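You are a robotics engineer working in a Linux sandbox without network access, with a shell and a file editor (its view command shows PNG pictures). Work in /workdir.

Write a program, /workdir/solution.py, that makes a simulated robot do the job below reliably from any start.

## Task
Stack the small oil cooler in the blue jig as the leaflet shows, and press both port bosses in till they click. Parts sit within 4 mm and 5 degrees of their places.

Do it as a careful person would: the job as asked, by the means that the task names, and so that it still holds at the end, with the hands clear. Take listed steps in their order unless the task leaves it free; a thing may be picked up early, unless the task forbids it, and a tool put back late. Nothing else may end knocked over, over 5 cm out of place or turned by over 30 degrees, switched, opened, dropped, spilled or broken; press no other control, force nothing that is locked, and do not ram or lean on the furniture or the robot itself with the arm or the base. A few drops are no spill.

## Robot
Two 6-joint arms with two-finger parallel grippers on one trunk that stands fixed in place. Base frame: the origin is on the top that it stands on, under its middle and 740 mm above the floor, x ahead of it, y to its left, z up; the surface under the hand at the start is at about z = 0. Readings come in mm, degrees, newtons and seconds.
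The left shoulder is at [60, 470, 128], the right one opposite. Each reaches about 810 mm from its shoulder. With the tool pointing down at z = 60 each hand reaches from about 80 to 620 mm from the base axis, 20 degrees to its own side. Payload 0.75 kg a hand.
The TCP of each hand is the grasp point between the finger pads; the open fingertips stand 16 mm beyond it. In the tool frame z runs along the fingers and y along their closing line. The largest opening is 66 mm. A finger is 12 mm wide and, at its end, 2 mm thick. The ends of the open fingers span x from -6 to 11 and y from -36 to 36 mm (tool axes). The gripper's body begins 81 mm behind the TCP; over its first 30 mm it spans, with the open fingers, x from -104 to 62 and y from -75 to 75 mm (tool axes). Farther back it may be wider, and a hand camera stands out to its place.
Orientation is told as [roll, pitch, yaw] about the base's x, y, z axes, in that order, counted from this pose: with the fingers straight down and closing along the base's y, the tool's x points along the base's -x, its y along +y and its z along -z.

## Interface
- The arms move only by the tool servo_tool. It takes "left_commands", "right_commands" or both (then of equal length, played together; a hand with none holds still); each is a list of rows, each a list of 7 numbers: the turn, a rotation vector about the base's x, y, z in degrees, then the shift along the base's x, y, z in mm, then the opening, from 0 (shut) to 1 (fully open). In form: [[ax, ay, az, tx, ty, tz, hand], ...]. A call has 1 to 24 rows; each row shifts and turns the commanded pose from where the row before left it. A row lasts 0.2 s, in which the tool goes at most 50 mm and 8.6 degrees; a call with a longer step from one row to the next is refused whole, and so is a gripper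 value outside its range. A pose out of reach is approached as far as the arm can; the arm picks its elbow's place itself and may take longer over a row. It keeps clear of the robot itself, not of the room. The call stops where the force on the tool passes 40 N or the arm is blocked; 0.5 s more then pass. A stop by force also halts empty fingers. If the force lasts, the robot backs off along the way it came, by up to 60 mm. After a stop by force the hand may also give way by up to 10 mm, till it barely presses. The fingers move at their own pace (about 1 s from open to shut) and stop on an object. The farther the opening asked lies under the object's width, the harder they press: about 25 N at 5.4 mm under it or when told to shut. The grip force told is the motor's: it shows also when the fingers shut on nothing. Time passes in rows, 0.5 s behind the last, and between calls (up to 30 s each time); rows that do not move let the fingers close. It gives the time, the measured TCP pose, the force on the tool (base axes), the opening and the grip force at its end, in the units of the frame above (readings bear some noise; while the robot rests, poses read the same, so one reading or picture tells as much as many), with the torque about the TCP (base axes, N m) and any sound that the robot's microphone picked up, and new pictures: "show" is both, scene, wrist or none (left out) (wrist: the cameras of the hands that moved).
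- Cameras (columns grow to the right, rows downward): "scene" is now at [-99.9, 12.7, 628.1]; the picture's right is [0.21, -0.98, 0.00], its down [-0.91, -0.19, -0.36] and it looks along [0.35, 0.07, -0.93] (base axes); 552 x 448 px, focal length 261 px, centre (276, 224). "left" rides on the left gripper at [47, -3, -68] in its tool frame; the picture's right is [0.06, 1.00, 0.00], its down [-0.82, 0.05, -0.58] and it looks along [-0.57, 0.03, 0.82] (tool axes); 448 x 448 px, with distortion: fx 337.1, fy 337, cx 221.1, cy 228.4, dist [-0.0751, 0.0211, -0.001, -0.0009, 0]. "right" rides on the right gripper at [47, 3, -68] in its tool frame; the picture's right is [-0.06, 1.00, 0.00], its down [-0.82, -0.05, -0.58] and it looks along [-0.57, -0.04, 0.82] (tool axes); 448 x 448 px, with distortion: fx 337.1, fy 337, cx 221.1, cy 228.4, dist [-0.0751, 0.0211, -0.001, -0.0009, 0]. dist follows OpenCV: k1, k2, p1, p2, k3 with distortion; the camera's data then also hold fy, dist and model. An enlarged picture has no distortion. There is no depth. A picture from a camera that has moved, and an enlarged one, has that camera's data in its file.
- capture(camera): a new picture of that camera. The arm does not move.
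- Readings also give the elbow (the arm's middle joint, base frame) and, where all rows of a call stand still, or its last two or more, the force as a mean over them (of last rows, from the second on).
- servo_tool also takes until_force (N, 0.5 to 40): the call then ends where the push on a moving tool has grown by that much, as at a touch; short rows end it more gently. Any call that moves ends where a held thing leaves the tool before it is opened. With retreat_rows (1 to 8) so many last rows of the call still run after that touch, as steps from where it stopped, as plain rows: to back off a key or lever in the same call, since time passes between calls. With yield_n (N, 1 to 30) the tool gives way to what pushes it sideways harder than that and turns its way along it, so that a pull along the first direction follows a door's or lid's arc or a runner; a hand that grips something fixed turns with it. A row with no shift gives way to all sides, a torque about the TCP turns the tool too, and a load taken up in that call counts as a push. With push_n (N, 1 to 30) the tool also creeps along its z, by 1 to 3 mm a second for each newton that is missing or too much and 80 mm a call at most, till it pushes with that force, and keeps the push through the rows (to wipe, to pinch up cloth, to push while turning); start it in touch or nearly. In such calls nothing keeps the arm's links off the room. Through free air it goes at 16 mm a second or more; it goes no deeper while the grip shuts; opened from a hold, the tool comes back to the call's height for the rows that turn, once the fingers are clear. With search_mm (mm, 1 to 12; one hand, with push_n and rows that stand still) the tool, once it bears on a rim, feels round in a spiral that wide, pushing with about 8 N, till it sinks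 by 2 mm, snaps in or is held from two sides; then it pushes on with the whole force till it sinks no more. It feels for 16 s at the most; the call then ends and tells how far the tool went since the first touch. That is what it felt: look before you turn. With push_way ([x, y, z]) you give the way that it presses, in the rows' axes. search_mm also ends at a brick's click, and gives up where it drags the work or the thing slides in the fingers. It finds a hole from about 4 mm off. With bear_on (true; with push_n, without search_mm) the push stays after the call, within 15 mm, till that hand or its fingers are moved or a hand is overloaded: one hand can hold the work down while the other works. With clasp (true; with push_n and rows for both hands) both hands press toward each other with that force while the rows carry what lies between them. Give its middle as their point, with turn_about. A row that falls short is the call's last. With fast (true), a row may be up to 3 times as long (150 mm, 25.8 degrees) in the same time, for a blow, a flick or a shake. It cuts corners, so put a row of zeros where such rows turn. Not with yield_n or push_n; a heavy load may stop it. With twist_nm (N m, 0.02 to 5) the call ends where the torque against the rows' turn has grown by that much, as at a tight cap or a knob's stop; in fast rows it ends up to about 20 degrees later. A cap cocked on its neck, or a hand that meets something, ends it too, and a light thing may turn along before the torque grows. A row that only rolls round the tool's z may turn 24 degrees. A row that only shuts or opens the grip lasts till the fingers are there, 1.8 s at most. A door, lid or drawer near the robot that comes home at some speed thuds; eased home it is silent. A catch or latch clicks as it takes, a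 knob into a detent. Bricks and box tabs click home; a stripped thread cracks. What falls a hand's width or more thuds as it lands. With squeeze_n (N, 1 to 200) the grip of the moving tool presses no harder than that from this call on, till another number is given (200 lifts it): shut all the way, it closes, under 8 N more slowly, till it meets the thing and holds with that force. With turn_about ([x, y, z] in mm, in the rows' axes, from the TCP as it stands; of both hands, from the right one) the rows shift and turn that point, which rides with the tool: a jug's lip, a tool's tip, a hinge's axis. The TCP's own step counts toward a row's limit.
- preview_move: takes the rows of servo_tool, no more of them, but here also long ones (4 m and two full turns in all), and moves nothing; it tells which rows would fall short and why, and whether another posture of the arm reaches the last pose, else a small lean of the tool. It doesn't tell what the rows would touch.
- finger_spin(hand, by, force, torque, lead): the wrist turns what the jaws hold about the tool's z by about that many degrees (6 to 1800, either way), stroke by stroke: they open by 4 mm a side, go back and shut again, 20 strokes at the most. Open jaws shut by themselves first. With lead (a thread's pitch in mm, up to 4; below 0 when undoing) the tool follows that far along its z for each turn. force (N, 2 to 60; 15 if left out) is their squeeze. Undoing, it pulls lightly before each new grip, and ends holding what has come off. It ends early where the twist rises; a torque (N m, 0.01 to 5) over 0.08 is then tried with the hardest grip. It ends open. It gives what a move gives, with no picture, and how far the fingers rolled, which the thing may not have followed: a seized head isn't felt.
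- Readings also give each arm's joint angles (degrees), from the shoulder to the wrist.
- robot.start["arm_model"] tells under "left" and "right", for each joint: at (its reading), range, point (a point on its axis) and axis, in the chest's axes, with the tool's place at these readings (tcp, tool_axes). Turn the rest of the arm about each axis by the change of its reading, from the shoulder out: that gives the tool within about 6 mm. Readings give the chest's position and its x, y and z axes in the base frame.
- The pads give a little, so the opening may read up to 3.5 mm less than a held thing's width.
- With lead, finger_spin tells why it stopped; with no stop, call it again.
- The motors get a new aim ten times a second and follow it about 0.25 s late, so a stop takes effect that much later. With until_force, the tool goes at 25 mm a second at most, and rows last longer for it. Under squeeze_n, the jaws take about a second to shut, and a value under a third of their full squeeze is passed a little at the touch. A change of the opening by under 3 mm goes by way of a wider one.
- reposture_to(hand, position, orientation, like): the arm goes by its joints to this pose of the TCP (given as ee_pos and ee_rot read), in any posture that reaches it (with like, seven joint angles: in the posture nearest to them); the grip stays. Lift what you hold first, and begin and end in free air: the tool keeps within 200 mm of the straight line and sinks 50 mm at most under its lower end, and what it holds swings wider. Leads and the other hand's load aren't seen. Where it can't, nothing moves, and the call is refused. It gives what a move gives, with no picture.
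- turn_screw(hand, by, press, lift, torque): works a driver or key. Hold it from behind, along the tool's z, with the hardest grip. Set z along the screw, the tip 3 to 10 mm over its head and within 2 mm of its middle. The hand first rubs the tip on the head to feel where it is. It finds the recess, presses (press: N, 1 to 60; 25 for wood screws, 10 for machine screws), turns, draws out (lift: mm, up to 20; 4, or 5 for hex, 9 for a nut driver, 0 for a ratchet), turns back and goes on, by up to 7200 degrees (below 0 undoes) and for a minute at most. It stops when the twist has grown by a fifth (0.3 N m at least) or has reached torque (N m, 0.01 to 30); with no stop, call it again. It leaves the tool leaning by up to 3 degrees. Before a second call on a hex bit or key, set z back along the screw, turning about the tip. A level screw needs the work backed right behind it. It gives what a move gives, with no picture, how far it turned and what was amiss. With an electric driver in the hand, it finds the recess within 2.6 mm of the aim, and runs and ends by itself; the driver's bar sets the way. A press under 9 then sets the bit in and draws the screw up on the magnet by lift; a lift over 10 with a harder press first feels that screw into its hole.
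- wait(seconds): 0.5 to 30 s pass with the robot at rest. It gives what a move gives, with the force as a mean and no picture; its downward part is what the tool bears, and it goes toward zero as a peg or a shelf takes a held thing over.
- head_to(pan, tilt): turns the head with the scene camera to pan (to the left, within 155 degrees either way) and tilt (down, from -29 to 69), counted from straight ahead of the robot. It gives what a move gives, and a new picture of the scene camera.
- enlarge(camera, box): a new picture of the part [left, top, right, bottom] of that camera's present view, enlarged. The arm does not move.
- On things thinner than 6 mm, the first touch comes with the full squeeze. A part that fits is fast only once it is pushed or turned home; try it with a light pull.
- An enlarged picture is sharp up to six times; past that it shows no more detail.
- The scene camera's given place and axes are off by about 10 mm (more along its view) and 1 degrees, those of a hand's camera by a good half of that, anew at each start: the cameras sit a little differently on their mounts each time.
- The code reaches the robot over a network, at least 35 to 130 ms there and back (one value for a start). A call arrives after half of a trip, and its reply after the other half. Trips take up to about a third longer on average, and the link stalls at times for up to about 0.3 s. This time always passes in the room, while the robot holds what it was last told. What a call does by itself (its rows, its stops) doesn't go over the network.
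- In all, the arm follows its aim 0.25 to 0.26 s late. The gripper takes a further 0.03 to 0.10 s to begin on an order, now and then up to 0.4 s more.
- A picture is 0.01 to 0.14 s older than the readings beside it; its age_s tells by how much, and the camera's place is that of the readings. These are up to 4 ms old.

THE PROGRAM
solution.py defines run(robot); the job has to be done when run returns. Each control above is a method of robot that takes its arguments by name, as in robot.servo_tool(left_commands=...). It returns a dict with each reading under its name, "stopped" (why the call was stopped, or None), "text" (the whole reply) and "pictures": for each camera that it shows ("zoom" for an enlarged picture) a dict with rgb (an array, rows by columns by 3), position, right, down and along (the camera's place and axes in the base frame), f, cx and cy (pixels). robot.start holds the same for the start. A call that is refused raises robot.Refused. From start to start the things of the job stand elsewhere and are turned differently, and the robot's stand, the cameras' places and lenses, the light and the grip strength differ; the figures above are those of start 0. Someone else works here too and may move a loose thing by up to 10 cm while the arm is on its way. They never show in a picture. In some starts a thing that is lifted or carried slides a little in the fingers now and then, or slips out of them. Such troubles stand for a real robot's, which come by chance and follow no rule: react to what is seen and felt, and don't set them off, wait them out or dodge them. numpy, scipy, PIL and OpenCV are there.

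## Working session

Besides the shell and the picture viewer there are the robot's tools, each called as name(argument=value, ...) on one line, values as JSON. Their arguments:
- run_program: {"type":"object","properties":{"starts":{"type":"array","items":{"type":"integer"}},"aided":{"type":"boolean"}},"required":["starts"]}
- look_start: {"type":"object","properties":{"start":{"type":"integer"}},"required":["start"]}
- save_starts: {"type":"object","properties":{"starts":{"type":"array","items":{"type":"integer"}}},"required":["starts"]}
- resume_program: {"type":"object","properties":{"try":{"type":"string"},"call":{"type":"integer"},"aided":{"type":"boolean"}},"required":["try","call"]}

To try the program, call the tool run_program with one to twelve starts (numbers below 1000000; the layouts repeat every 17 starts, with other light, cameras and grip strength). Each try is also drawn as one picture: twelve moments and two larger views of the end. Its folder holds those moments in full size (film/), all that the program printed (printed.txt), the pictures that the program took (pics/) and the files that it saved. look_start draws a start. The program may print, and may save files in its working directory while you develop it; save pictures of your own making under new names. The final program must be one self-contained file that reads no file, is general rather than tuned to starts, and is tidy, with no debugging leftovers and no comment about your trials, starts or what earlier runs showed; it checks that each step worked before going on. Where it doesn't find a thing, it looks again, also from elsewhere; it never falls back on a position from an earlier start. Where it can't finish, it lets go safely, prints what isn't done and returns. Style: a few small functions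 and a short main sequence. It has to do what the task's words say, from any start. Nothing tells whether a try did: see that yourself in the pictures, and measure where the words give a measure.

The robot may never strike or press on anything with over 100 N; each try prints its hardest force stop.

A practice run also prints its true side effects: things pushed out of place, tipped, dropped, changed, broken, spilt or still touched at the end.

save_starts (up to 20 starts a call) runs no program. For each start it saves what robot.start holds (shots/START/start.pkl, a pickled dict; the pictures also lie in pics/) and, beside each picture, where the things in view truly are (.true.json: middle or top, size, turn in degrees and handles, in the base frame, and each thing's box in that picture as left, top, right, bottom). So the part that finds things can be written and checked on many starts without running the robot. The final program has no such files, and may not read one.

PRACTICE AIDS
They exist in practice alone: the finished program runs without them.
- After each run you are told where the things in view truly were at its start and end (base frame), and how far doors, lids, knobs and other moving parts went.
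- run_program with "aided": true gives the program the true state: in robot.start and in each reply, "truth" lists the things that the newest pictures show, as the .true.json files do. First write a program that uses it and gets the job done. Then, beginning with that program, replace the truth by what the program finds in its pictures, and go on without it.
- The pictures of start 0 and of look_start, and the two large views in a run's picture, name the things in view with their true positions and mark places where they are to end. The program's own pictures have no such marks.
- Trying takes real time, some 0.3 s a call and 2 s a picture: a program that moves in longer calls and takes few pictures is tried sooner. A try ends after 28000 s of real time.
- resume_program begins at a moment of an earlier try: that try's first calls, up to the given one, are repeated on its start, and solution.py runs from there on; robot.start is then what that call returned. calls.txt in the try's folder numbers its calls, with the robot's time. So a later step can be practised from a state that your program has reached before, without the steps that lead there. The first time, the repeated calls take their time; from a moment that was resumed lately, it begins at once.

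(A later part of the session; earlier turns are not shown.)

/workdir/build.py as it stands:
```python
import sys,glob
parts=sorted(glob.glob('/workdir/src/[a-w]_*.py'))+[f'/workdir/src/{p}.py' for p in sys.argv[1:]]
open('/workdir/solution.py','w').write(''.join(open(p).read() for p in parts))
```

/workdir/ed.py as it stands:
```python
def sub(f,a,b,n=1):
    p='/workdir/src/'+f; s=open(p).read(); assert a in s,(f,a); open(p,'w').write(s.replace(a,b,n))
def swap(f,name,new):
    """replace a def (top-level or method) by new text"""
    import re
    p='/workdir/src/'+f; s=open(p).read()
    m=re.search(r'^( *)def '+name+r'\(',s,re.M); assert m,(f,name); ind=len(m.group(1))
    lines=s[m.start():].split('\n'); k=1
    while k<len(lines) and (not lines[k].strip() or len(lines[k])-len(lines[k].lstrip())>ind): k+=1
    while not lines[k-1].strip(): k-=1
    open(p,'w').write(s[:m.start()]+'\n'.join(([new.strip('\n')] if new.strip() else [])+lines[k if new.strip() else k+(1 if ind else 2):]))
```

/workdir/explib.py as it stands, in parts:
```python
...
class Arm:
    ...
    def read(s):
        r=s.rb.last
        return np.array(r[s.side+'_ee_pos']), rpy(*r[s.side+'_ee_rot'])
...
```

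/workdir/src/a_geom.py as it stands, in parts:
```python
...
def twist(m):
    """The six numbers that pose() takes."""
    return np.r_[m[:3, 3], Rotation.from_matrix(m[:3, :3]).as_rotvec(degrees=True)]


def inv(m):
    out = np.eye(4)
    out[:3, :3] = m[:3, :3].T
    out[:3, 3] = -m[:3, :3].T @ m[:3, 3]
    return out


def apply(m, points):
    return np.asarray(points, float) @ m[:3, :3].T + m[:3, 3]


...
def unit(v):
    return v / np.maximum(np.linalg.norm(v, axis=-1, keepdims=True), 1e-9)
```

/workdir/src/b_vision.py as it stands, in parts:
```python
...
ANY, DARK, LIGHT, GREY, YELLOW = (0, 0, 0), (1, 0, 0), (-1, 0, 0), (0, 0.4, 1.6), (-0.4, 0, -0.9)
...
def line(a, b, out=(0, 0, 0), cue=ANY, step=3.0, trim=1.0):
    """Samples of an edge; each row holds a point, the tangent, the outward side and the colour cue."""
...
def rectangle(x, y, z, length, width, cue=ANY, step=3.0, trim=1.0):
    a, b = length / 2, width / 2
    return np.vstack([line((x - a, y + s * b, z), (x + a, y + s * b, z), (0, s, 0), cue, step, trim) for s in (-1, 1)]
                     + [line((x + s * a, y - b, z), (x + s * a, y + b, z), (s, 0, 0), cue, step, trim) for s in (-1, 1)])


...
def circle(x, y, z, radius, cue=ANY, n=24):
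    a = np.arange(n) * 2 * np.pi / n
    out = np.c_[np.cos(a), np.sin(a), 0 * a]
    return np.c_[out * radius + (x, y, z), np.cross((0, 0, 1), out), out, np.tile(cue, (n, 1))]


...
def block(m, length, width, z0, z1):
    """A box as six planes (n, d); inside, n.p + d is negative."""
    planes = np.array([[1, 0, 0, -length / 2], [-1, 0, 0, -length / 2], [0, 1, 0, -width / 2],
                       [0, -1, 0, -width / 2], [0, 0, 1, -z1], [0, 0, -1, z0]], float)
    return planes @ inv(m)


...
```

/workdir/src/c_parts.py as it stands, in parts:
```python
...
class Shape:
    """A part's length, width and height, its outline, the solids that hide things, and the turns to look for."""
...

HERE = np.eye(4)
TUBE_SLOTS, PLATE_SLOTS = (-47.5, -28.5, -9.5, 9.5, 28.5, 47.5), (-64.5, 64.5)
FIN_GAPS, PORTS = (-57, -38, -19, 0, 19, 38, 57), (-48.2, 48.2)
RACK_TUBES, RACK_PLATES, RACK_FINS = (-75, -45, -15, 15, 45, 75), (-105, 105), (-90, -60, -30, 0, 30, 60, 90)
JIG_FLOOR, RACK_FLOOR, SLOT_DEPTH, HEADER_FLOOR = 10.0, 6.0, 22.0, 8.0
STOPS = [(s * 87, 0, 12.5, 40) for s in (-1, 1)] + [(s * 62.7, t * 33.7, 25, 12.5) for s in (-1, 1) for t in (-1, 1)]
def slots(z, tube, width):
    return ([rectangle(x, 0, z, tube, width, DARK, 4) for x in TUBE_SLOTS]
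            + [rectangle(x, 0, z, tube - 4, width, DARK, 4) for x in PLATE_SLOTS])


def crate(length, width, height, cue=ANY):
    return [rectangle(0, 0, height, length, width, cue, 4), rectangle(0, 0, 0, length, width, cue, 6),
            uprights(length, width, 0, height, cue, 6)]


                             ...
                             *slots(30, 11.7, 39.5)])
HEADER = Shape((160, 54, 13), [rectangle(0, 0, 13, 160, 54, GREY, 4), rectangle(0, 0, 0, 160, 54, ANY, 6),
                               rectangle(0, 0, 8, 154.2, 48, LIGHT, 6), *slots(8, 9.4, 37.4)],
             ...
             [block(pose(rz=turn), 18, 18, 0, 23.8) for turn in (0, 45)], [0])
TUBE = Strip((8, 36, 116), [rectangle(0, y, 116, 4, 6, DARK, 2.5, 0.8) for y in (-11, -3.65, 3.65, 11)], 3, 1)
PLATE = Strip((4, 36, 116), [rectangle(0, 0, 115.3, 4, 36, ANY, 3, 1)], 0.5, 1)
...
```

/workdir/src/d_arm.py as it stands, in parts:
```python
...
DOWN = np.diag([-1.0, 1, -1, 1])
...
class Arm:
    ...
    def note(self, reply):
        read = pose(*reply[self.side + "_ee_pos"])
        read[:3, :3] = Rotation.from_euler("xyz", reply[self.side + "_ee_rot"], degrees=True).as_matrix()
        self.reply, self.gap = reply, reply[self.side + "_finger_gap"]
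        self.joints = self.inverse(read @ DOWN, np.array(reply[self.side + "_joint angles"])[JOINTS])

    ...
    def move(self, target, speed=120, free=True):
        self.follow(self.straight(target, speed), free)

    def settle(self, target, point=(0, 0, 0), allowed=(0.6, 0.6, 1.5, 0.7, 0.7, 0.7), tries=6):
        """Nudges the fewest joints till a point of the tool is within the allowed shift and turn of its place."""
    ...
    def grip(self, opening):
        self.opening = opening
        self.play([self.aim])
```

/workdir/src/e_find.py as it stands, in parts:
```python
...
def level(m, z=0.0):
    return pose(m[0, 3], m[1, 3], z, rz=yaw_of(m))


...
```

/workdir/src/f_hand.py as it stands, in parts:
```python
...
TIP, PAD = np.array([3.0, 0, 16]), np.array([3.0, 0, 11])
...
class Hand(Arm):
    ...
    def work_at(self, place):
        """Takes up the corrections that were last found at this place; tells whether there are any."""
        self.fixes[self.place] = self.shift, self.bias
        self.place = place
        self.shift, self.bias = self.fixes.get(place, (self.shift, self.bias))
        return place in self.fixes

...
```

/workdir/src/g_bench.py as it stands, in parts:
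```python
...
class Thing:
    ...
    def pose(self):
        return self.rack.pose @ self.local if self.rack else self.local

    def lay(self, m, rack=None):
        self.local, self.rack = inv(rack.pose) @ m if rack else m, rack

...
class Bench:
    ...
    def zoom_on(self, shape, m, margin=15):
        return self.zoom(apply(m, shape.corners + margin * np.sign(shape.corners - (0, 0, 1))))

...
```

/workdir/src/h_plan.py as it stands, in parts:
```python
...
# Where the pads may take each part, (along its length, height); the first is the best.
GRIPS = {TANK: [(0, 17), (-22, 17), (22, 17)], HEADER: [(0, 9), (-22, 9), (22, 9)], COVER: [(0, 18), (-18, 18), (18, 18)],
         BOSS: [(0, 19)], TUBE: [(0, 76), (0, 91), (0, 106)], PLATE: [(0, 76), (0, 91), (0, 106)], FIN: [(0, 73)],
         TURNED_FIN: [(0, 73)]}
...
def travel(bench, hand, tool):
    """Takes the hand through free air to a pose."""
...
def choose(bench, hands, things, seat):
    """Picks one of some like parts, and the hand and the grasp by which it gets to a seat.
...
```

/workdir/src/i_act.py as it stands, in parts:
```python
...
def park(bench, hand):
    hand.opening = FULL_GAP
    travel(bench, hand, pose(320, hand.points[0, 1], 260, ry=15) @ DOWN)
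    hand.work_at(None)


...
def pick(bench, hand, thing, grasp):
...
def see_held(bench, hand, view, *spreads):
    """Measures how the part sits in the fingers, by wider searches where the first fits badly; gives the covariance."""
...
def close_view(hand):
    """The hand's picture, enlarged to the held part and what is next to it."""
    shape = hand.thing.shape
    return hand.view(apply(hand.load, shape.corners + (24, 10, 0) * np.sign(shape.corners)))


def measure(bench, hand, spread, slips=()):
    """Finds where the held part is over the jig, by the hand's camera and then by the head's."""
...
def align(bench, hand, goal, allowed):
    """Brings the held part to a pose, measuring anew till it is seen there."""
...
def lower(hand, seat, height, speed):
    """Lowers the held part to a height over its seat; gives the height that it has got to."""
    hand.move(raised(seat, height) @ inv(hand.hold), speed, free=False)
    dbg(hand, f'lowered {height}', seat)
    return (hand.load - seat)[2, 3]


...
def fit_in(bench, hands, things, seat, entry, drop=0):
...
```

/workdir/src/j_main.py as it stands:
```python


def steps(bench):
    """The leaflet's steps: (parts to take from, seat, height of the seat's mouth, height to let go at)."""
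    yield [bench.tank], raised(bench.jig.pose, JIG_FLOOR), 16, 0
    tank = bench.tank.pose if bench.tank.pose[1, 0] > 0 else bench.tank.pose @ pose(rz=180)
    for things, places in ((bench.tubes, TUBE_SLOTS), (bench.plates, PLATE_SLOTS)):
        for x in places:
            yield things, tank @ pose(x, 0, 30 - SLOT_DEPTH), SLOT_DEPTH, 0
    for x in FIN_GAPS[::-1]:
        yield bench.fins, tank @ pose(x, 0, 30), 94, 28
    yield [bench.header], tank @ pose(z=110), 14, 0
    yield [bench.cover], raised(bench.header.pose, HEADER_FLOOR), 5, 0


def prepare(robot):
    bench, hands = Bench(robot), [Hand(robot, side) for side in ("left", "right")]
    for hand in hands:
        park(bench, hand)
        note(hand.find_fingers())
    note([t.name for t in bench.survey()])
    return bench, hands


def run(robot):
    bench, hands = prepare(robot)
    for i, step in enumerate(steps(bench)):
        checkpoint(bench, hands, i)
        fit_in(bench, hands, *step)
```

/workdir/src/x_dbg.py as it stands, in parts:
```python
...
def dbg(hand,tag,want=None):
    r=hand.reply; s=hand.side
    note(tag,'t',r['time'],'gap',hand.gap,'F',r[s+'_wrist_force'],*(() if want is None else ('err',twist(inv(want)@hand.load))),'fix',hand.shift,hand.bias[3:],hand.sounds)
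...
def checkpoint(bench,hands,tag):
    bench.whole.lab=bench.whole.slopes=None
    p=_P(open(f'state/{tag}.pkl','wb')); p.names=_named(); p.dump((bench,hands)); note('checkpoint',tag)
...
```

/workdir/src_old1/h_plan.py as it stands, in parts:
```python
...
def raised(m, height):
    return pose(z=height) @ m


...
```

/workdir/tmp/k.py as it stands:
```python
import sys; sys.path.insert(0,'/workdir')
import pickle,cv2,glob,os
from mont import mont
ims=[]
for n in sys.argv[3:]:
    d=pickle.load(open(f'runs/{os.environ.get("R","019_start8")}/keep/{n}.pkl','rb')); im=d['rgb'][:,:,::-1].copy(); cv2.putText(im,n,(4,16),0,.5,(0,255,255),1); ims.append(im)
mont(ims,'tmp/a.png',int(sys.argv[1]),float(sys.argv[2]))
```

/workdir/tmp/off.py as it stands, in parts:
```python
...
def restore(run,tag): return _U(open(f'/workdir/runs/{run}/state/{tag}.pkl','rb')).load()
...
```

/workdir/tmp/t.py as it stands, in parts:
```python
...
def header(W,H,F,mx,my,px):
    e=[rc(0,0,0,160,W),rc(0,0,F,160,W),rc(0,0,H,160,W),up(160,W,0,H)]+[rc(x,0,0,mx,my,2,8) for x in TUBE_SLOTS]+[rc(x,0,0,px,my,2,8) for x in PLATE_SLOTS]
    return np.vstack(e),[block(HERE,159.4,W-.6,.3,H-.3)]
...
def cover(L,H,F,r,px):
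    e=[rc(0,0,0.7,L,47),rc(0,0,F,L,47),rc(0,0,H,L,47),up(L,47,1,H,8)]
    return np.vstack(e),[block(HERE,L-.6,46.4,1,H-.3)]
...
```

```bash
cd /workdir; cat dev.py explib.py mont.py tmp/cal.py src/x_exp.py; ls runs runs/019_start8/keep runs/022_start8 runs/022_start8/state; tail -5 runs/022_start8/calls.txt; grep checkpoint runs/022_start8/log.txt
```

```text
import json,glob,os,pickle,numpy as np,cv2
np.set_printoptions(precision=2,suppress=True,linewidth=200)
def loadpic(f):
    d=json.load(open(f[:-4]+'.json')); d['rgb']=cv2.imread(f)[:,:,::-1].copy(); d['file']=f; return d
def pics(run): return sorted(glob.glob(run+'/pics/*.png'))
def load(*names):
    g={}
    for n in names: exec(compile(open(f'/workdir/src/{n}.py').read(),f'/workdir/src/{n}.py','exec'),g)
    return {k:v for k,v in g.items() if not k.startswith('__')}
def draw(view,edges,solids=(),s=2,col=(0,255,0),im=None):
    if im is None: im=cv2.resize(view.rgb[:,:,::-1],None,fx=s,fy=s,interpolation=cv2.INTER_CUBIC)
    e,p,n=view.sight(edges,solids)
    for u in p: cv2.circle(im,tuple(np.int32(((u+.5)*s-.5)*16)),12,col,-1,cv2.LINE_AA,4)
    return im
def rectify(view,m,z,hx,hy,s=6):
    X,Y=np.meshgrid(-hx+np.arange(2*hx*s)/s,hy-np.arange(2*hy*s)/s)
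    P=np.stack([X,Y,X*0+z],-1)@m[:3,:3].T+m[:3,3]
    u=view.project(P).astype('f4'); im=cv2.remap(view.rgb[:,:,::-1],u,None,cv2.INTER_CUBIC)
    for k in range(-hx//10*10,hx,10):
        cv2.line(im,((k+hx)*s,0),((k+hx)*s,8),(0,255,0)); cv2.putText(im,str(k),((k+hx)*s-8,20),0,.35,(0,255,0))
    for k in range(-hy//10*10,hy,10):
        cv2.line(im,(0,(hy-k)*s),(8,(hy-k)*s),(0,255,0)); cv2.putText(im,str(k),(10,(hy-k)*s+4),0,.35,(0,255,0))
    return im
def pnp(view,P,U):
    K=np.array([[view.focal[0],0,view.centre[0]],[0,view.focal[1],view.centre[1]],[0,0,1]])
    ok,r,t=cv2.solvePnP(np.float64(P),np.float64(U),K,view.dist,flags=cv2.SOLVEPNP_SQPNP)
    m=np.eye(4); m[:3,:3]=cv2.Rodrigues(r)[0]; m[:3,3]=t.ravel(); return view.camera@m
import numpy as np, json, pickle, time
from scipy.spatial.transform import Rotation as Rot
R0=np.diag([-1.,1,-1])
def rpy(r,p,y): return Rot.from_euler('xyz',[r,p,y],degrees=True).as_matrix()@R0
class Log:
    def __init__(s,robot):
        s.robot=robot; s.log=[('start',{},s.strip(robot.start))]; s.last=robot.start; s.Refused=robot.Refused; s.start=robot.start
    def strip(s,r):
        r=dict(r)
        if 'pictures' in r: r['pictures']={c:{k:v for k,v in p.items() if k!='rgb'} for c,p in r['pictures'].items()}
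        return r
    def __getattr__(s,name):
        def f(**kw):
            t=time.time()
            r=getattr(s.robot,name)(**kw)
            q=s.strip(r); q['real']=time.time()-t
            s.log.append((name,kw,q))
            if 'left_ee_pos' in r: s.last=r
            for l in r.get('text','').split('\n'):
                if 'note' in s.__dict__ and any(w in l for w in ('leant','heard','stopped in','out of reach, app')): s.note('!!',l[:200])
            return r
        return f
    def save(s): pickle.dump(s.log,open('log.pkl','wb'))
class Arm:
    def __init__(s,rb,side):
        s.rb=rb; s.side=side; s.p,s.R=s.read(); s.g=1
    def read(s):
        r=s.rb.last
        return np.array(r[s.side+'_ee_pos']), rpy(*r[s.side+'_ee_rot'])
    def go(s,p=None,R=None,g=None,step=30,hold=1,**kw):
        p=s.p if p is None else np.array(p,float); R=s.R if R is None else R; g=s.g if g is None else g
        d=p-s.p; w=Rot.from_matrix(R@s.R.T).as_rotvec(degrees=True)
        n=int(max(1,np.ceil(np.linalg.norm(d)/step),np.ceil(np.linalg.norm(w)/8)))
        rows=[[*map(float,w/n),*map(float,d/n),g]]*n+[[0,0,0,0,0,0,g]]*hold
        for i in range(0,len(rows),24):
            r=s.rb.servo_tool(**{s.side+'_commands':rows[i:i+24]},**kw)
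            if r['stopped']: print('STOP',r['stopped']); break
        s.p,s.R,s.g=p,R,g
        return r
    def show(s,tag=''):
        p,R=s.read(); r=s.rb.last
        print(tag,s.side,'cmd',s.p.round(1),'err',(p-s.p).round(1),Rot.from_matrix(R@s.R.T).as_rotvec(degrees=True).round(1),'F',r[s.side+'_wrist_force'],'q',r[s.side+'_joint angles'],'gap',r[s.side+'_finger_gap'])
import sys,cv2,numpy as np,os
def mont(files,out,cols=3,scale=1.0,label=True):
    ims=[]
    for f in files:
        im=cv2.imread(f) if isinstance(f,str) else f
        im=cv2.resize(im,None,fx=scale,fy=scale,interpolation=cv2.INTER_CUBIC if scale>1 else cv2.INTER_AREA)
        if label and isinstance(f,str): cv2.putText(im,os.path.basename(f)[:-4],(4,16),0,0.5,(0,255,255),1)
        ims.append(im)
    h=max(i.shape[0] for i in ims); w=max(i.shape[1] for i in ims)
    ims=[cv2.copyMakeBorder(i,0,h-i.shape[0],0,w-i.shape[1],0) for i in ims]
    while len(ims)%cols: ims.append(ims[0]*0)
    cv2.imwrite(out,np.vstack([np.hstack(ims[i:i+cols]) for i in range(0,len(ims),cols)]))
if __name__=='__main__':
    mont(sys.argv[4:],sys.argv[1],int(sys.argv[2]),float(sys.argv[3]))
exec(open('/workdir/tmp/off.py').read())
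from fits import getfit,show,mont,draw
np.set_printoptions(precision=2)
def kv(n,run='019_start8'):
    d=pickle.load(open(f'runs/{run}/keep/{n}.pkl','rb'))
    v=View(dict(rgb=d['rgb'],f=d['focal'][0],fy=d['focal'][1],cx=d['centre'][0]+.5,cy=d['centre'][1]+.5,dist=d.get('dist',np.zeros(5))),d['camera'])
    back=inv(d['tool']); return v,d['load'],[s@back for s in finger_solids(d['gap']+2)]
def ln(a,b,n,out=(0,0,0),cue=ANY):
    a,b=np.array(a,float),np.array(b,float); t=(np.arange(n)+1)/(n+1)
    return np.c_[a+t[:,None]*(b-a),np.tile(np.r_[unit(b-a),out,cue],(n,1))]
def rc(x,y,z,L,W,n=30,k=10):
    a,b=L/2,W/2
    return np.vstack([ln((x-a,y+s*b,z),(x+a,y+s*b,z),n) for s in(-1,1)]+[ln((x+s*a,y-b,z),(x+s*a,y+b,z),k) for s in(-1,1)])
def up(L,W,z0,z1,n=5): return np.vstack([ln((s*L/2,t*W/2,z0),(s*L/2,t*W/2,z1),n) for s in(-1,1) for t in(-1,1)])
def calibrate(model,p,obs,widths=(1.2,.8,.5,.35,.25,.2,.15,.15,.15)):
    keys=list(p); poses=[o[1] for o in obs]
    for w in widths:
        e,own=model(**p); de=[(model(**{**p,k:p[k]+.01})[0][:,:3]-e[:,:3])*100 for k in keys]
        n=len(keys); H=np.eye(n+6*len(obs))*np.r_[np.ones(n)*.3,np.ones(6*len(obs))*.05]; g=np.zeros(len(H)); sh=[]
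        for i,((v,_,sol),m) in enumerate(zip(obs,poses)):
            E=moved(m,e); E2=np.c_[E,np.arange(len(E))]
            ee,px,nm=v.sight(E2,list(sol)+[s@inv(m) for s in own])
            if len(ee)<5: continue
            idx=ee[:,-1].astype(int); sg=max(.9,w*v.scale(m[:3,3]))
            off,cl=v.peaks(px,nm,ee[:,9:12],2.5*sg); od=cl**2*np.exp(-.5*(off/sg)**2); tot=od.sum(1); o=(od*off).sum(1)/(tot+1e-9); wt=tot/(tot+.04); sh.append(wt.mean())
            pull=np.stack([((v.project(ee[:,:3]+.01*a)-px)*nm).sum(1)*100 for a in m[:3,:3].T],1)
            J=np.zeros((len(ee),len(H)))
            for k in range(n): J[:,k]=(pull*de[k][idx]).sum(1)
            J[:,n+6*i:n+6*i+6]=np.c_[pull,np.cross(e[idx,:3],pull)*DEG]
            W=J.T*wt/sg**2; H+=W@J; g+=W@o
        d=np.linalg.solve(H,g)
        p={k:p[k]+d[j] for j,k in enumerate(keys)}; poses=[m@pose(*d[n+6*i:n+6*i+6]) for i,m in enumerate(poses)]
    sd=np.sqrt(np.diag(np.linalg.inv(H)))[:n]*3
    print({k:f'{p[k]:.2f}±{s:.2f}' for k,s in zip(keys,sd)},np.array(sh))
    return p,poses
def start(model,p,obs,lo=0.55):
    e,own=model(**p); out=[]
    for v,m,sol in obs:
        best=max((refine(e,m@pose(*s),[v],[],own,(15,15,15,5,5,5),m,blur=3) for s in cloud((-12,-4,4,12),(-12,-4,4,12),(-12,-4,4,12))),key=lambda r:r[1])
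        if best[1]>lo: out.append((v,best[0],[s@m@inv(best[0]) for s in sol]))
    print(len(out),'of',len(obs)); return out
def pics(model,p,obs,poses,s=1,cols=3):
    e,own=model(**p); mont([draw(v,moved(m,e),list(sol)+[o@inv(m) for o in own],s) for (v,_,sol),m in zip(obs,poses)],'tmp/a.png',cols)

def keep(name,v,hand):
    pickle.dump(dict(rgb=v.rgb,camera=v.camera,focal=v.focal,centre=v.centre,dist=v.dist,load=hand.load,gap=hand.gap,tool=hand.tool,solids=hand.solids(),jig=B.jig.pose),open(f"keep/{name}.pkl",'wb'))
def run(robot):
    global B
    bench, hands = restore('017_start8', 9); B=bench
    robot.start=pickle.load(open('/workdir/shots/8/start.pkl','rb'))|{'pictures':robot.capture(camera='right')['pictures']}
    os.makedirs('keep',exist_ok=True)
    hand=hands[1]; learn_jig(bench,hand)
    st=list(steps(bench))
    for k,(pitch,thing) in enumerate(((0,bench.fins[2]),(10,bench.fins[4]),(20,bench.fins[6]))):
        seat=st[14-2*k][1]
        globals()['PITCHES']=(pitch,)
        _,_,grasp,turn,height=choose(bench,[hand],[thing],raised(seat,28)); seat=seat@pose(rz=turn)
        home=thing.pose; rack=thing.rack
        pick(bench,hand,thing,grasp); back=hand.tool
        pts=lambda: apply(hand.load,cloud((-25,25),(-26,26),(0,80)))
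        keep(f'a{k}',hand.view(pts()),hand)
        hand.work_at(bench.jig)
        travel(bench,hand,raised(seat,112)@inv(hand.hold))
        hand.move(raised(seat,101)@inv(hand.hold))
        keep(f'b{k}',hand.view(pts()),hand); keep(f'c{k}',hand.view(),hand)
        hand.move(raised(seat,112)@inv(hand.hold)); hand.work_at(rack)
        travel(bench,hand,back); hand.move(raised(home,36)@inv(hand.hold)); hand.settle(raised(home,24)@inv(hand.hold),hand.hold[:3,3])
        hand.move(home@inv(hand.hold),40,free=False); hand.grip(66); hand.thing=None; thing.lay(home,rack)
        hand.move(raised(hand.tool,80))
runs:
003_start1
004_start1
005_start1
005_start18
006_start0
006_start10
006_start11
006_start12
006_start2
006_start3
006_start4
006_start5
006_start6
006_start7
006_start8
006_start9
007_start1
007_start13
007_start14
007_start15
007_start16
008_start1
008_start8
009_start1
009_start8
010_start8
011_start1
012_start1
012_start14
013_start0
013_start14
014_start15
014_start16
014_start9
015_start15
016_start14
016_start15
017_start14
017_start15
017_start2
017_start8
018_start8
019_start8
020_start8
021_start8
022_start8

runs/019_start8/keep:
boss0.pkl
boss1.pkl
boss2.pkl
boss3.pkl
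boss4.pkl
fin0.pkl
fin1.pkl
fin2.pkl
fin3.pkl
fin4.pkl
header0.pkl
header0b.pkl
header1.pkl
header1b.pkl
header2.pkl
header2b.pkl
header3.pkl
header3b.pkl
header4.pkl
header4b.pkl
side0.pkl
side1.pkl
side2.pkl
side3.pkl
side4.pkl
tube0.pkl
tube1.pkl
tube2.pkl
tube3.pkl
tube4.pkl
upper0.pkl
upper0b.pkl
upper1.pkl
upper1b.pkl
upper2.pkl
upper2b.pkl
upper3.pkl
upper3b.pkl
upper4.pkl
upper4b.pkl

runs/022_start8:
calls.txt
film
film.png
fits
log.pkl
log.txt
pics
printed.txt
solution.py
state

runs/022_start8/state:
10.pkl
11.pkl
12.pkl
13.pkl
14.pkl
15.pkl
16.pkl
17.pkl
9.pkl
625 848.5 s servo_tool
626 848.6 s capture
627 848.7 s enlarge
628 850.5 s servo_tool
629 852.3 s servo_tool
2 checkpoint 9
43 checkpoint 10
86 checkpoint 11
118 checkpoint 12
146 checkpoint 13
186 checkpoint 14
214 checkpoint 15
244 checkpoint 16
285 checkpoint 17
```

View /workdir/start0/pics/000_scene.png

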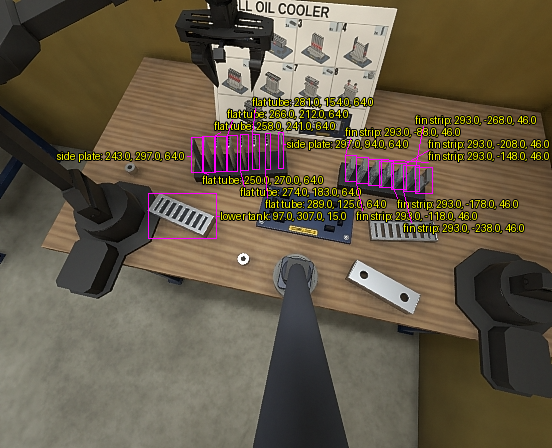

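```bash
cd /workdir; ls tmp pics | head -80; python3 tmp/k.py 5 0.7 header0 header1 header2 header3 header4 header0b header1b header2b header3b header4b boss0 boss1 boss2 boss3 boss4
```

```text
pics:

tmp:
a.png
an1.py
an2.py
an3.py
an4.py
an5.py
an6.py
an7.py
an8.py
b.png
bl.py
bundle.pkl
bundle.py
c.png
cal.py
cam1.pkl
fing.py
k.py
lay.py
lf.py
o1
o2
off.py
pl.py
sv.pkl
sv.py
t.py
```

View /workdir/tmp/a.png

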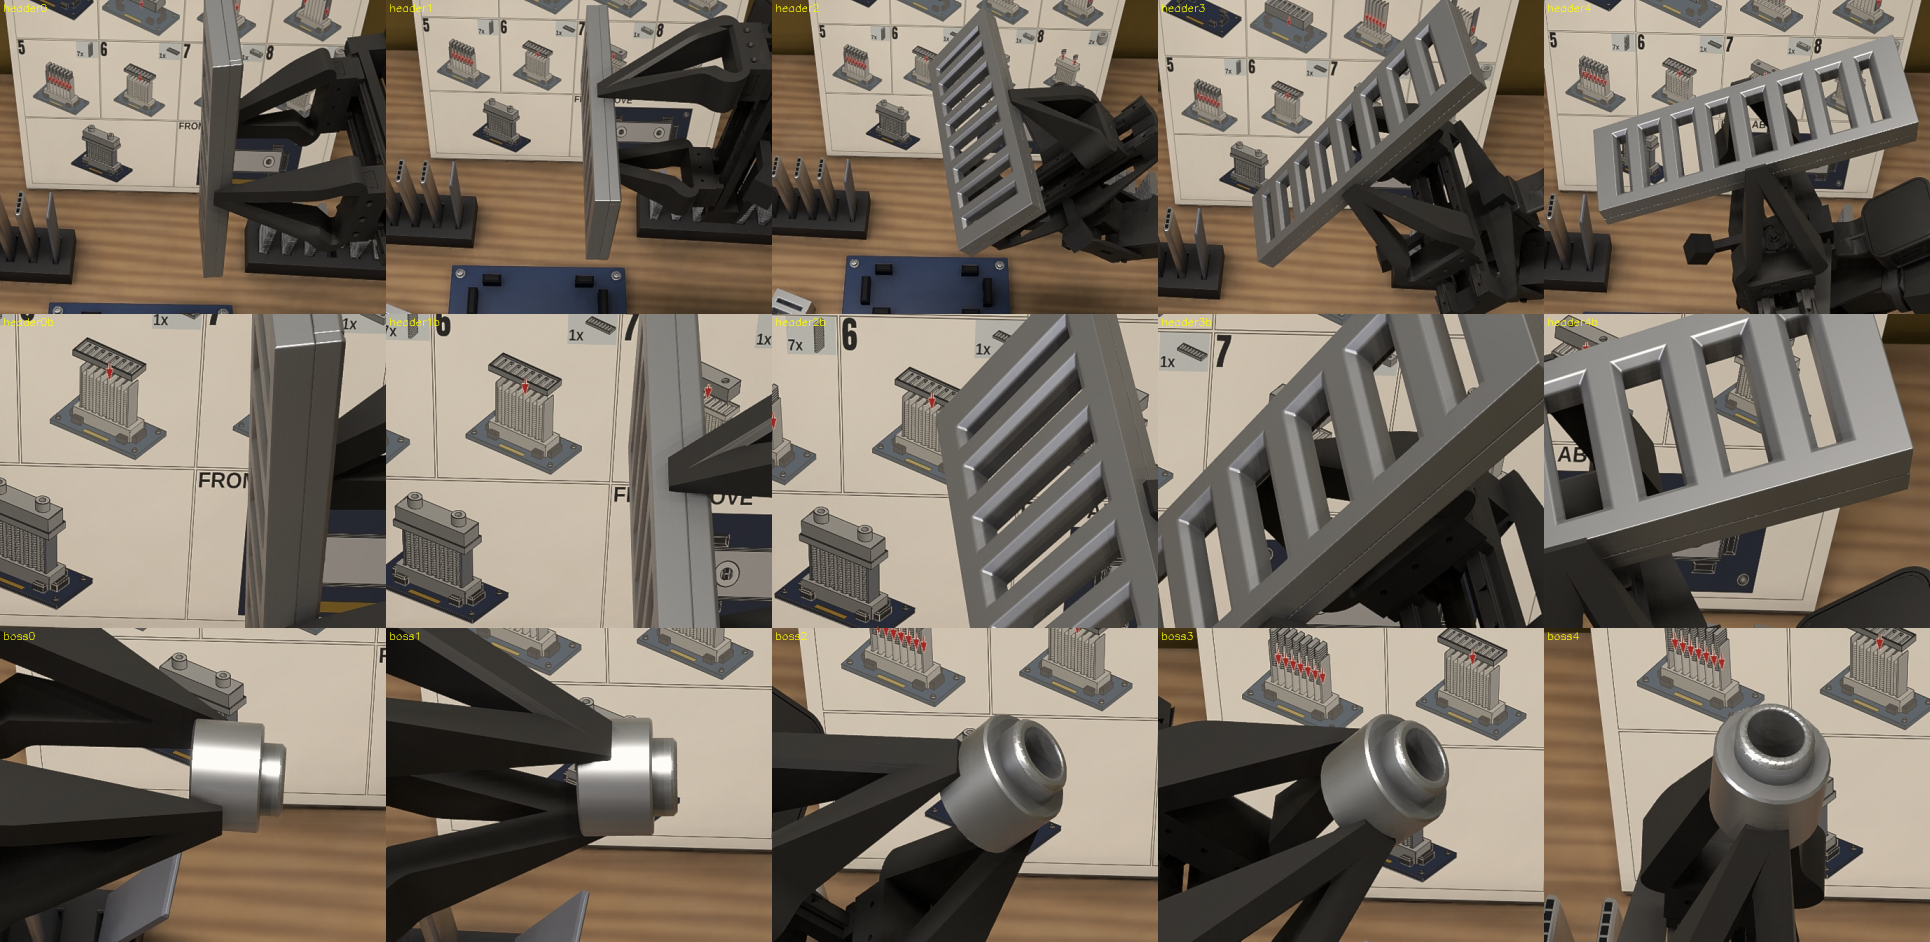

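```bash
cd /workdir; sed -n '/checkpoint 16/,$p' runs/022_start8/log.txt | cut -c1-190; sed -n '288,294p;530,540p' runs/022_start8/calls.txt
```

```text
244 checkpoint 16
245 == header plate right -0.0 [0. 0. 9.] 0 152.0
249   fit067 go_and_see 0.93 [ 1.1 -2.4 -5.   0.1 -0.7  0.2] 
253   fit068 fit_group 0.92 [4.1 0.1 2.2 0.1 0.1 0.7] [0.2 0.2 0.5 0.8 0.4 0.2]
257 gripped t 750.6 gap 53.6 F [2.2, 4.5, 0.0] fix [ 2.3  2.3 -0.7] [-2.7  1.1  5.3] 
258 lifted t 753.6 gap 53.6 F [-0.1, -1.3, -4.1] fix [ 2.3  2.3 -0.7] [-2.7  1.1  5.3] 
259   fit069 see_held 0.81 [ 0.4 -0.9  0.4 -0.   0.5  0.1] [0.2 0.2 0.3 0.8 0.3 0.2]
262   fit070 see_held 0.82 [-0.1  0.1  0.   0.   0.1  0. ] [0.2 0.1 0.3 0.5 0.3 0.2]
266   fit071 see_held 0.78 [ 0. -0. -0.  0. -0.  0.] [0.2 0.1 0.3 0.5 0.3 0.2]
266   fit072 fit_group 0.0 [0. 0. 0. 0. 0. 0.] [4.  4.  3.  1.2 1.2 1.5]
267   fit073 measure 0.76 [-1.3 -0.7  2.1  0.1 -0.1 -0.2] [0.2 0.7 1.2 0.8 0.9 0.5]
267 first t 762.9 gap 53.6 F [-1.6, -2.1, -1.5] err [-2.3 -0.8  4.1 -0.  -0.2 -0.3] fix [ 6.2 -3.  -1.6] [-2.   0.9  5.5] 
274   fit074 see_held 0.85 [-0.1 -0.   0.   0.   0.  -0. ] [0.2 0.1 0.3 0.5 0.3 0.2]
274   fit075 fit_group 0.0 [0. 0. 0. 0. 0. 0.] [1.2 1.2 1.  0.4 0.4 0.4]
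275   fit076 measure 0.79 [-0.2  0.2  0.  -0.   0.  -0. ] [0.2 0.5 0.8 0.5 0.5 0.3]
275 hover t 772.2 gap 53.6 F [-1.5, -3.6, -3.8] err [-1.   0.7  0.3 -0.1  0.2 -0.1] fix [ 5.9 -3.2 -1.6] [-2.   0.9  5.6] 
277   fit077 see_held 0.84 [0. 0. 0. 0. 0. 0.] [0.2 0.1 0.3 0.5 0.3 0.2]
277   fit078 fit_group 0.0 [0. 0. 0. 0. 0. 0.] [1.2 1.2 1.  0.4 0.4 0.4]
278   fit079 measure 0.77 [-0.2  0.1  0.  -0.   0.   0. ] [0.2 0.5 0.8 0.5 0.5 0.3]
278 hover t 773.8 gap 53.6 F [0.0, 2.5, -0.6] err [ 0.  -0.   1.2 -0.1 -0.  -0.1] fix [ 5.8 -3.3 -1.5] [-2.   0.9  5.6] 
279 lowered 6 t 776.3 gap 53.6 F [-1.0, -1.3, -1.8] err [-0.6 -0.5  7.9  0.  -0.2  0.2] fix [ 5.8 -3.3 -1.5] [-2.   0.9  5.6] 
280 lowered -2 t 778.1 gap 53.6 F [-0.6, -2.4, 1.0] err [ 1.  -0.1  3.8 -0.2 -0.6  0.2] fix [ 5.8 -3.3 -1.5] [-2.   0.9  5.6] 
285   fit080 check 0.87 [-0.  -0.3  1.4 -0.2  0.  -0.2] 
285 header plate placed 0.87 [-0.  -0.3  1.4 -0.2  0.  -0.2]
285 checkpoint 17
286 == upper tank right -0.0 [ 0.  0. 18.] 0 152.0
290   fit081 go_and_see 0.89 [ 2.5 -3.9 -1.5 -0.6 -2.6 -0.2] 
294   fit082 fit_group 0.88 [ 4.9 -0.2  3.2  0.1  1.1 -0.3] [0.5 0.2 0.7 0.9 0.6 0.3]
298 gripped t 803.3 gap 46.6 F [0.1, 1.9, 0.8] fix [ 9.1  9.5 -2.8] [-1.4  2.3  5.7] 
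299 lifted t 806.3 gap 46.6 F [0.8, 0.2, -3.9] fix [ 9.1  9.5 -2.8] [-1.4  2.3  5.7] 
300   fit083 see_held 0.64 [ 1.   0.6  0.7  0.1  0.7 -0.1] [0.4 0.2 0.4 0.9 0.4 0.3]
303   fit084 see_held 0.82 [ 1.   0.  -0.1  0.   0.5 -0.1] [0.4 0.2 0.4 0.5 0.4 0.2]
307   fit085 see_held 0.79 [ 0.2 -0.  -0.1  0.   0.1  0. ] [0.4 0.2 0.4 0.5 0.4 0.2]
307   fit086 fit_group 0.0 [0. 0. 0. 0. 0. 0.] [4.  4.  3.  1.2 1.2 1.5]
308   fit087 measure 0.8 [-0.   0.4  0.1  0.4  0.1  0.1] [0.5 0.9 1.5 0.8 1.  0.6]
308 first t 816.4 gap 46.6 F [1.0, 7.3, 0.7] err [ 0.7  0.2 -1.   0.3  0.1  0.2] fix [ 7.  -3.  -1.5] [-1.6  1.1  5.4] 
310   fit088 see_held 0.81 [ 0.3 -0.  -0.1  0.   0.  -0. ] [0.4 0.2 0.4 0.5 0.4 0.2]
310   fit089 fit_group 0.0 [0. 0. 0. 0. 0. 0.] [1.2 1.2 1.  0.4 0.4 0.4]
311   fit090 measure 0.82 [-0.1 -0.1  0.1  0.1 -0.  -0. ] [0.3 0.6 0.9 0.6 0.5 0.3]
311 hover t 819.2 gap 46.6 F [2.9, 6.9, 1.0] err [ 0.5 -0.2  0.4  0.2 -0.1  0.3] fix [ 7.4 -3.2 -1.4] [-1.6  1.   5.5] 
312 lowered -3 t 821.8 gap 46.6 F [1.5, 4.8, 9.4] err [ 1.4  0.2  2.5 -0.2 -0.5  0.1] fix [ 7.4 -3.2 -1.4] [-1.6  1.   5.5] 
313 lowered -9 t 823.6 gap 46.6 F [1.3, 2.0, 12.1] err [ 2.6  0.4  2.7 -0.1 -1.2  0. ] fix [ 7.4 -3.2 -1.4] [-1.6  1.   5.5] 
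315   fit091 see_held 0.79 [-0.1 -0.   0.   0.1  1.   0. ] [0.4 0.2 0.4 0.5 0.4 0.2]
315   fit092 fit_group 0.0 [0. 0. 0. 0. 0. 0.] [4.  4.  3.  1.2 1.2 1.5]
316   fit093 measure 0.81 [0.1 0.1 0.3 0.2 0.1 0. ] [0.5 0.9 1.5 0.8 1.  0.6]
316 first t 825.5 gap 46.6 F [-0.5, -3.9, -2.6] err [-1.4 -0.6  0.2  0.1  1.5  0. ] fix [ 7.9 -2.7 -1. ] [-1.4  1.2  5.5] 
319   fit094 see_held 0.81 [ 0.1  0.   0.1  0.   0.2 -0. ] [0.4 0.2 0.4 0.5 0.4 0.2]
319   fit095 fit_group 0.0 [0. 0. 0. 0. 0. 0.] [1.2 1.2 1.  0.4 0.4 0.4]
320   fit096 measure 0.82 [-0.   0.2 -0.   0.  -0.  -0. ] [0.3 0.6 0.9 0.6 0.5 0.3]
320 hover t 829.4 gap 46.6 F [-0.6, -2.5, -3.9] err [-0.4 -0.5 -0.3 -0.1  0.5 -0. ] fix [ 7.7 -2.8 -1.1] [-1.4  1.2  5.5] 
321 lowered -3 t 831.8 gap 46.6 F [0.2, 3.2, 2.2] err [-0.5 -0.   3.3 -0.1 -0.6  0.1] fix [ 7.7 -2.8 -1.1] [-1.4  1.2  5.5] 
322 lowered -9 t 833.6 gap 46.6 F [1.4, 4.9, 13.9] err [ 1.6  0.4  2.8 -0.1 -1.6  0. ] fix [ 7.7 -2.8 -1.1] [-1.4  1.2  5.5] 
324   fit097 see_held 0.74 [-1.1 -0.   0.2  0.   1.  -0. ] [0.5 0.2 0.4 0.5 0.4 0.2]
324   fit098 see_held 0.78 [ 0.  -0.   0.1  0.1  1.7 -0.1] [0.4 0.2 0.4 0.9 0.4 0.2]
324   fit099 see_held 0.78 [ 0.  -0.   0.1  0.2  1.6 -0. ] [0.5 0.2 0.4 0.9 0.4 0.2]
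324   fit100 fit_group 0.0 [0. 0. 0. 0. 0. 0.] [4.  4.  3.  1.2 1.2 1.5]
325   fit101 measure 0.81 [1.1 0.2 0.1 0.1 0.2 0.2] [0.5 0.9 1.5 0.8 1.  0.6]
325 first t 835.3 gap 46.6 F [-1.4, -4.5, -2.3] err [-1.2  0.2  2.   0.1  1.1  0.1] fix [ 8.  -0.8 -1. ] [-1.4  1.4  5.3] 
327   fit102 see_held 0.8 [ 1.   0.   0.   0.   0.6 -0. ] [0.4 0.2 0.4 0.5 0.4 0.2]
327   fit103 fit_group 0.0 [0. 0. 0. 0. 0. 0.] [1.2 1.2 1.  0.4 0.4 0.4]
328   fit104 measure 0.82 [-1.2 -0.2  0.  -0.  -0.2 -0.2] [0.3 0.6 0.9 0.6 0.5 0.3]
328 hover t 838.5 gap 46.6 F [2.1, 5.4, -0.9] err [-0.   0.3 -1.1  0.1  0.4 -0.2] fix [ 8.  -2.8 -1. ] [-1.4  1.2  5.5] 
329 lowered -3 t 840.9 gap 46.6 F [1.1, 4.4, 2.7] err [ 0.3 -0.2  3.2 -0.1 -0.9 -0. ] fix [ 8.  -2.8 -1. ] [-1.4  1.2  5.5] 
330 lowered -9 t 842.7 gap 46.6 F [-0.9, -0.8, 10.4] err [ 3.5  0.3  2.9 -0.1 -1.7 -0.1] fix [ 8.  -2.8 -1. ] [-1.4  1.2  5.5] 
332   fit105 see_held 0.76 [ 0.1 -0.   0.   0.   1.6 -0. ] [0.4 0.2 0.3 0.5 0.3 0.2]
332   fit106 fit_group 0.0 [0. 0. 0. 0. 0. 0.] [4.  4.  3.  1.2 1.2 1.5]
333   fit107 measure 0.82 [0.  0.  0.1 0.1 0.1 0. ] [0.5 0.9 1.4 0.8 1.  0.6]
333 first t 844.5 gap 46.6 F [-1.2, -5.0, -4.0] err [-0.2 -0.4  0.3  0.2  1.8 -0.1] fix [ 8.4 -2.3 -0.8] [-1.3  1.3  5.5] 
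336   fit108 see_held 0.78 [ 0.   0.   0.1  0.   0.2 -0. ] [0.4 0.2 0.3 0.5 0.3 0.2]
336   fit109 fit_group 0.0 [0. 0. 0. 0. 0. 0.] [1.2 1.2 1.  0.4 0.4 0.4]
337   fit110 measure 0.82 [-0.1  0.1  0.1 -0.  -0.  -0. ] [0.3 0.6 0.9 0.6 0.5 0.3]
337 hover t 848.5 gap 46.6 F [0.0, -0.9, -1.7] err [-0.5  0.4 -0.1 -0.  -0.2 -0.1] fix [ 8.1 -2.6 -0.8] [-1.4  1.3  5.5] 
338 lowered -3 t 850.5 gap 46.6 F [1.7, 4.1, 10.5] err [ 2.6  0.6  2.8  0.1 -0.9  0.1] fix [ 8.1 -2.6 -0.8] [-1.4  1.3  5.5] 
339 lowered -9 t 852.3 gap 46.6 F [0.0, 1.6, 13.0] err [ 3.6  0.8  2.8 -0.1 -1.6 -0.1] fix [ 8.1 -2.6 -0.8] [-1.4  1.3  5.5] 
339 Traceback (most recent call last):
  File "solution.py", line 1262, in run
    try: _run(rb)
         ~~~~^^^^
  File "solution.py", line 1214, in run
    fit_in(bench, hands, *step)
    ~~~~~~^^^^^^^^^^^^^^^^^^^^^
  File "solution.py", line 1174, in fit_in
    place(bench, hand, seat @ pose(rz=turn), entry, height, drop)
    ~~~~~^^^^^^^^^^^^^^^^^^^^^^^^^^^^^^^^^^^^^^^^^^^^^^^^^^^^^^^^
  File "solution.py", line 1147, in place
    raise Trouble(f"the {thing.name} does not go in")
<run_path>.Trouble: the upper tank does not go in

339 cpu 24
288 405.2 s preview_move
289 409.0 s servo_tool
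290 409.0 s enlarge
291 409.1 s capture
292 409.2 s capture
293 409.6 s preview_move
294 409.7 s preview_move
530 727.9 s servo_tool
531 729.9 s servo_tool
532 730.0 s preview_move
533 733.7 s servo_tool
534 733.8 s enlarge
535 734.4 s preview_move
536 734.5 s preview_move
537 734.5 s preview_move
538 738.7 s servo_tool
539 738.8 s capture
540 739.1 s preview_move
```

```bash
cd /workdir; python3 tmp/k.py 5 0.7 upper0 upper1 upper2 upper3 upper4 upper0b upper1b upper2b upper3b upper4b
```

```text
(no output)
```

View /workdir/tmp/a.png

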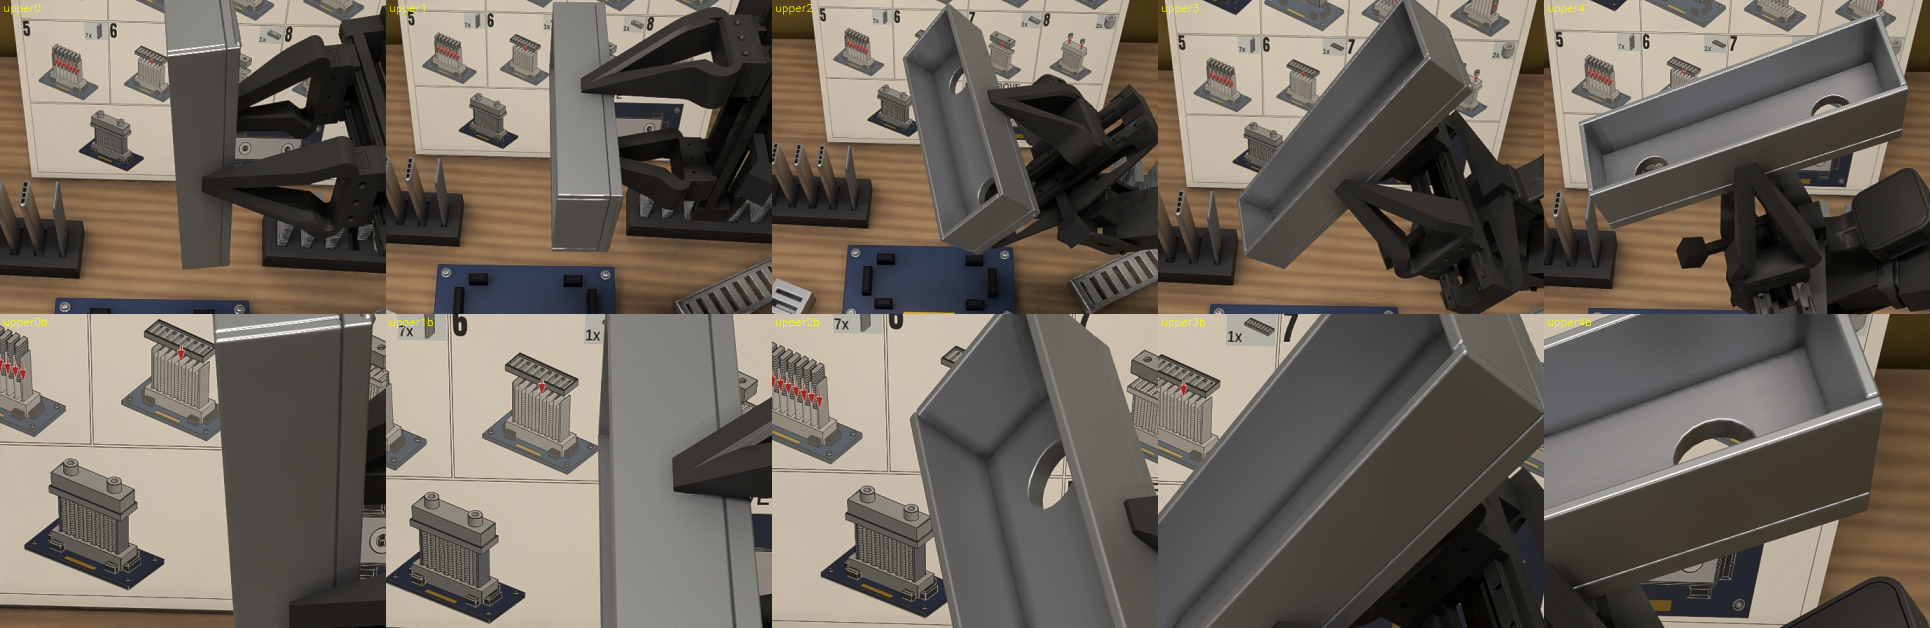

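```bash
cd /workdir; cat > tmp/e.py <<'E'
from ed import *
s=open('src/c_parts.py').read()
a=s.index('HEADER = Shape'); b=s.index('TUBE = Strip')
s=s[:a]+'''HEADER = Shape((160, 54, 14), [rectangle(0, 0, 14, 160, 54, GREY, 4), rectangle(0, 0, 0, 160, 54, ANY, 6),
                               rectangle(0, 0, 8, 154, 48, LIGHT, 6), *slots(8, 9.4, 37.4)],
               [block(HERE, 159.6, 53.6, 0.2, 7.8)] + [block(pose(0, s * 25.7), 159, 2, 0, 13.7) for s in (-1, 1)]
               + [block(pose(s * 78.7), 2, 53, 0, 13.7) for s in (-1, 1)])
COVER = Shape((153, 47, 32), [rectangle(0, 0, 31.7, 153, 47, GREY, 4), *crate(153, 47, 31.7)[1:],
                              *[circle(x, 0, 32, 9.6, ANY) for x in PORTS]])
BOSS = Boss()
'''+s[b:]
s=s.replace('''HERE = np.eye(4)
''','''class Boss(Shape):
    """A thick ring on a short spigot."""

    def __init__(self):
        super().__init__((26, 26, 22), [circle(0, 0, 21.7, 12.9, GREY), circle(0, 0, 22, 6.2, DARK, 16)],
                         [block(pose(rz=turn), 23.5, 9.7, SPIGOT + 0.5, 21.4) for turn in range(0, 180, 45)], [0])

    def outline(self, eye):
        shoulder = circle(0, 0, SPIGOT + 0.4, 13)
        sides = [line(13 * out + (0, 0, SPIGOT), 13 * out + (0, 0, 22), out, step=2)
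                 for out in unit(np.cross(eye, [(0, 0, 1), (0, 0, -1)]))]
        return np.vstack([self.edges, shoulder[shoulder[:, 6:9] @ eye > 13], *sides])


HERE = np.eye(4)
''').replace('HEADER_FLOOR = 10.0, 6.0, 22.0, 8.0','HEADER_FLOOR, SPIGOT = 10.0, 6.0, 22.0, 8.0, 6.0').replace('(-48.2, 48.2)','(-48, 48)')
open('src/c_parts.py','w').write(s)
sub('h_plan.py','BOSS: [(0, 19)]','BOSS: [(0, 15)]')
sub('h_plan.py','HEADER: [(0, 9), (-22, 9), (22, 9)]','HEADER: [(0, 9), (-22, 9), (22, 9)]')
sub('j_main.py','''HEADER_FLOOR), 5, 0
''','''HEADER_FLOOR), 6, 0
    for x in PORTS:
        yield bench.bosses, bench.cover.pose @ pose(x, 0, 32 - SPIGOT), SPIGOT, 0
''')
E
PYTHONPATH=. python3 tmp/e.py
cat > src/x_exp.py <<'E'

def run(robot):
    bench, hands = restore('022_start8', 17)
    bench.header.lay(level(bench.header.pose,120),bench.jig)
    st=steps(bench)
    for i,step in enumerate(st):
        if i==17: fit_in(bench,hands,*step); checkpoint(bench,hands,18)
        if i==18:
            things,seat,entry,drop=step
            note([twist(t.pose) for t in things])
            thing, hand, grasp, turn, height = choose(bench, hands, things, seat)
            note('==', thing.name, hand.side, -twist(grasp @ DOWN)[4].round(), apply(grasp, PAD), turn, height)
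            for other in hands:
                if other is not hand and other.place: park(bench, other)
            pick(bench,hand,thing,grasp); seat=seat@pose(rz=turn)
            see_held(bench, hand, close_view(hand), (2, 1, 2, 1, 2.5, 1))
            hand.work_at(bench.jig)
            above = raised(seat, height - seat[2, 3])
            travel(bench, hand, above @ inv(hand.hold))
            see_held(bench, hand, close_view(hand), (1, 0.5, 1, 0.5, 1, 0.5))
            hand.settle(above @ inv(hand.hold), hand.hold[:3, 3], (2.5, 2.5, 4, 2, 2, 2))
            hand.move(raised(seat, entry + 14) @ inv(hand.hold))
            measure(bench, hand, (4, 4, 3, 1.2, 1.2, 1.5))
            dbg(hand, 'first', raised(seat, entry + 14))
            hand.move(raised(seat, entry + 4) @ inv(hand.hold), 60)
            align(bench, hand, raised(seat, entry + 4), (1, 1, 2, 0.9, 0.9, 1.2))
            hand.seat=seat; checkpoint(bench,hands,'hover')
            for h in (2,-1,-4,-7,-10,-13,-16,-19,-22):
                lower(hand,seat,h,25); bench.zoom_on(BOSS,seat)
                if 'click' in hand.sounds: break
            note(hand.reply['text'])
            hand.grip(44); hand.move(raised(hand.tool,40)); bench.zoom_on(COVER,bench.cover.pose)
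            return
E
python3 build.py x_exp x_dbg
```

```text
(no output)
```

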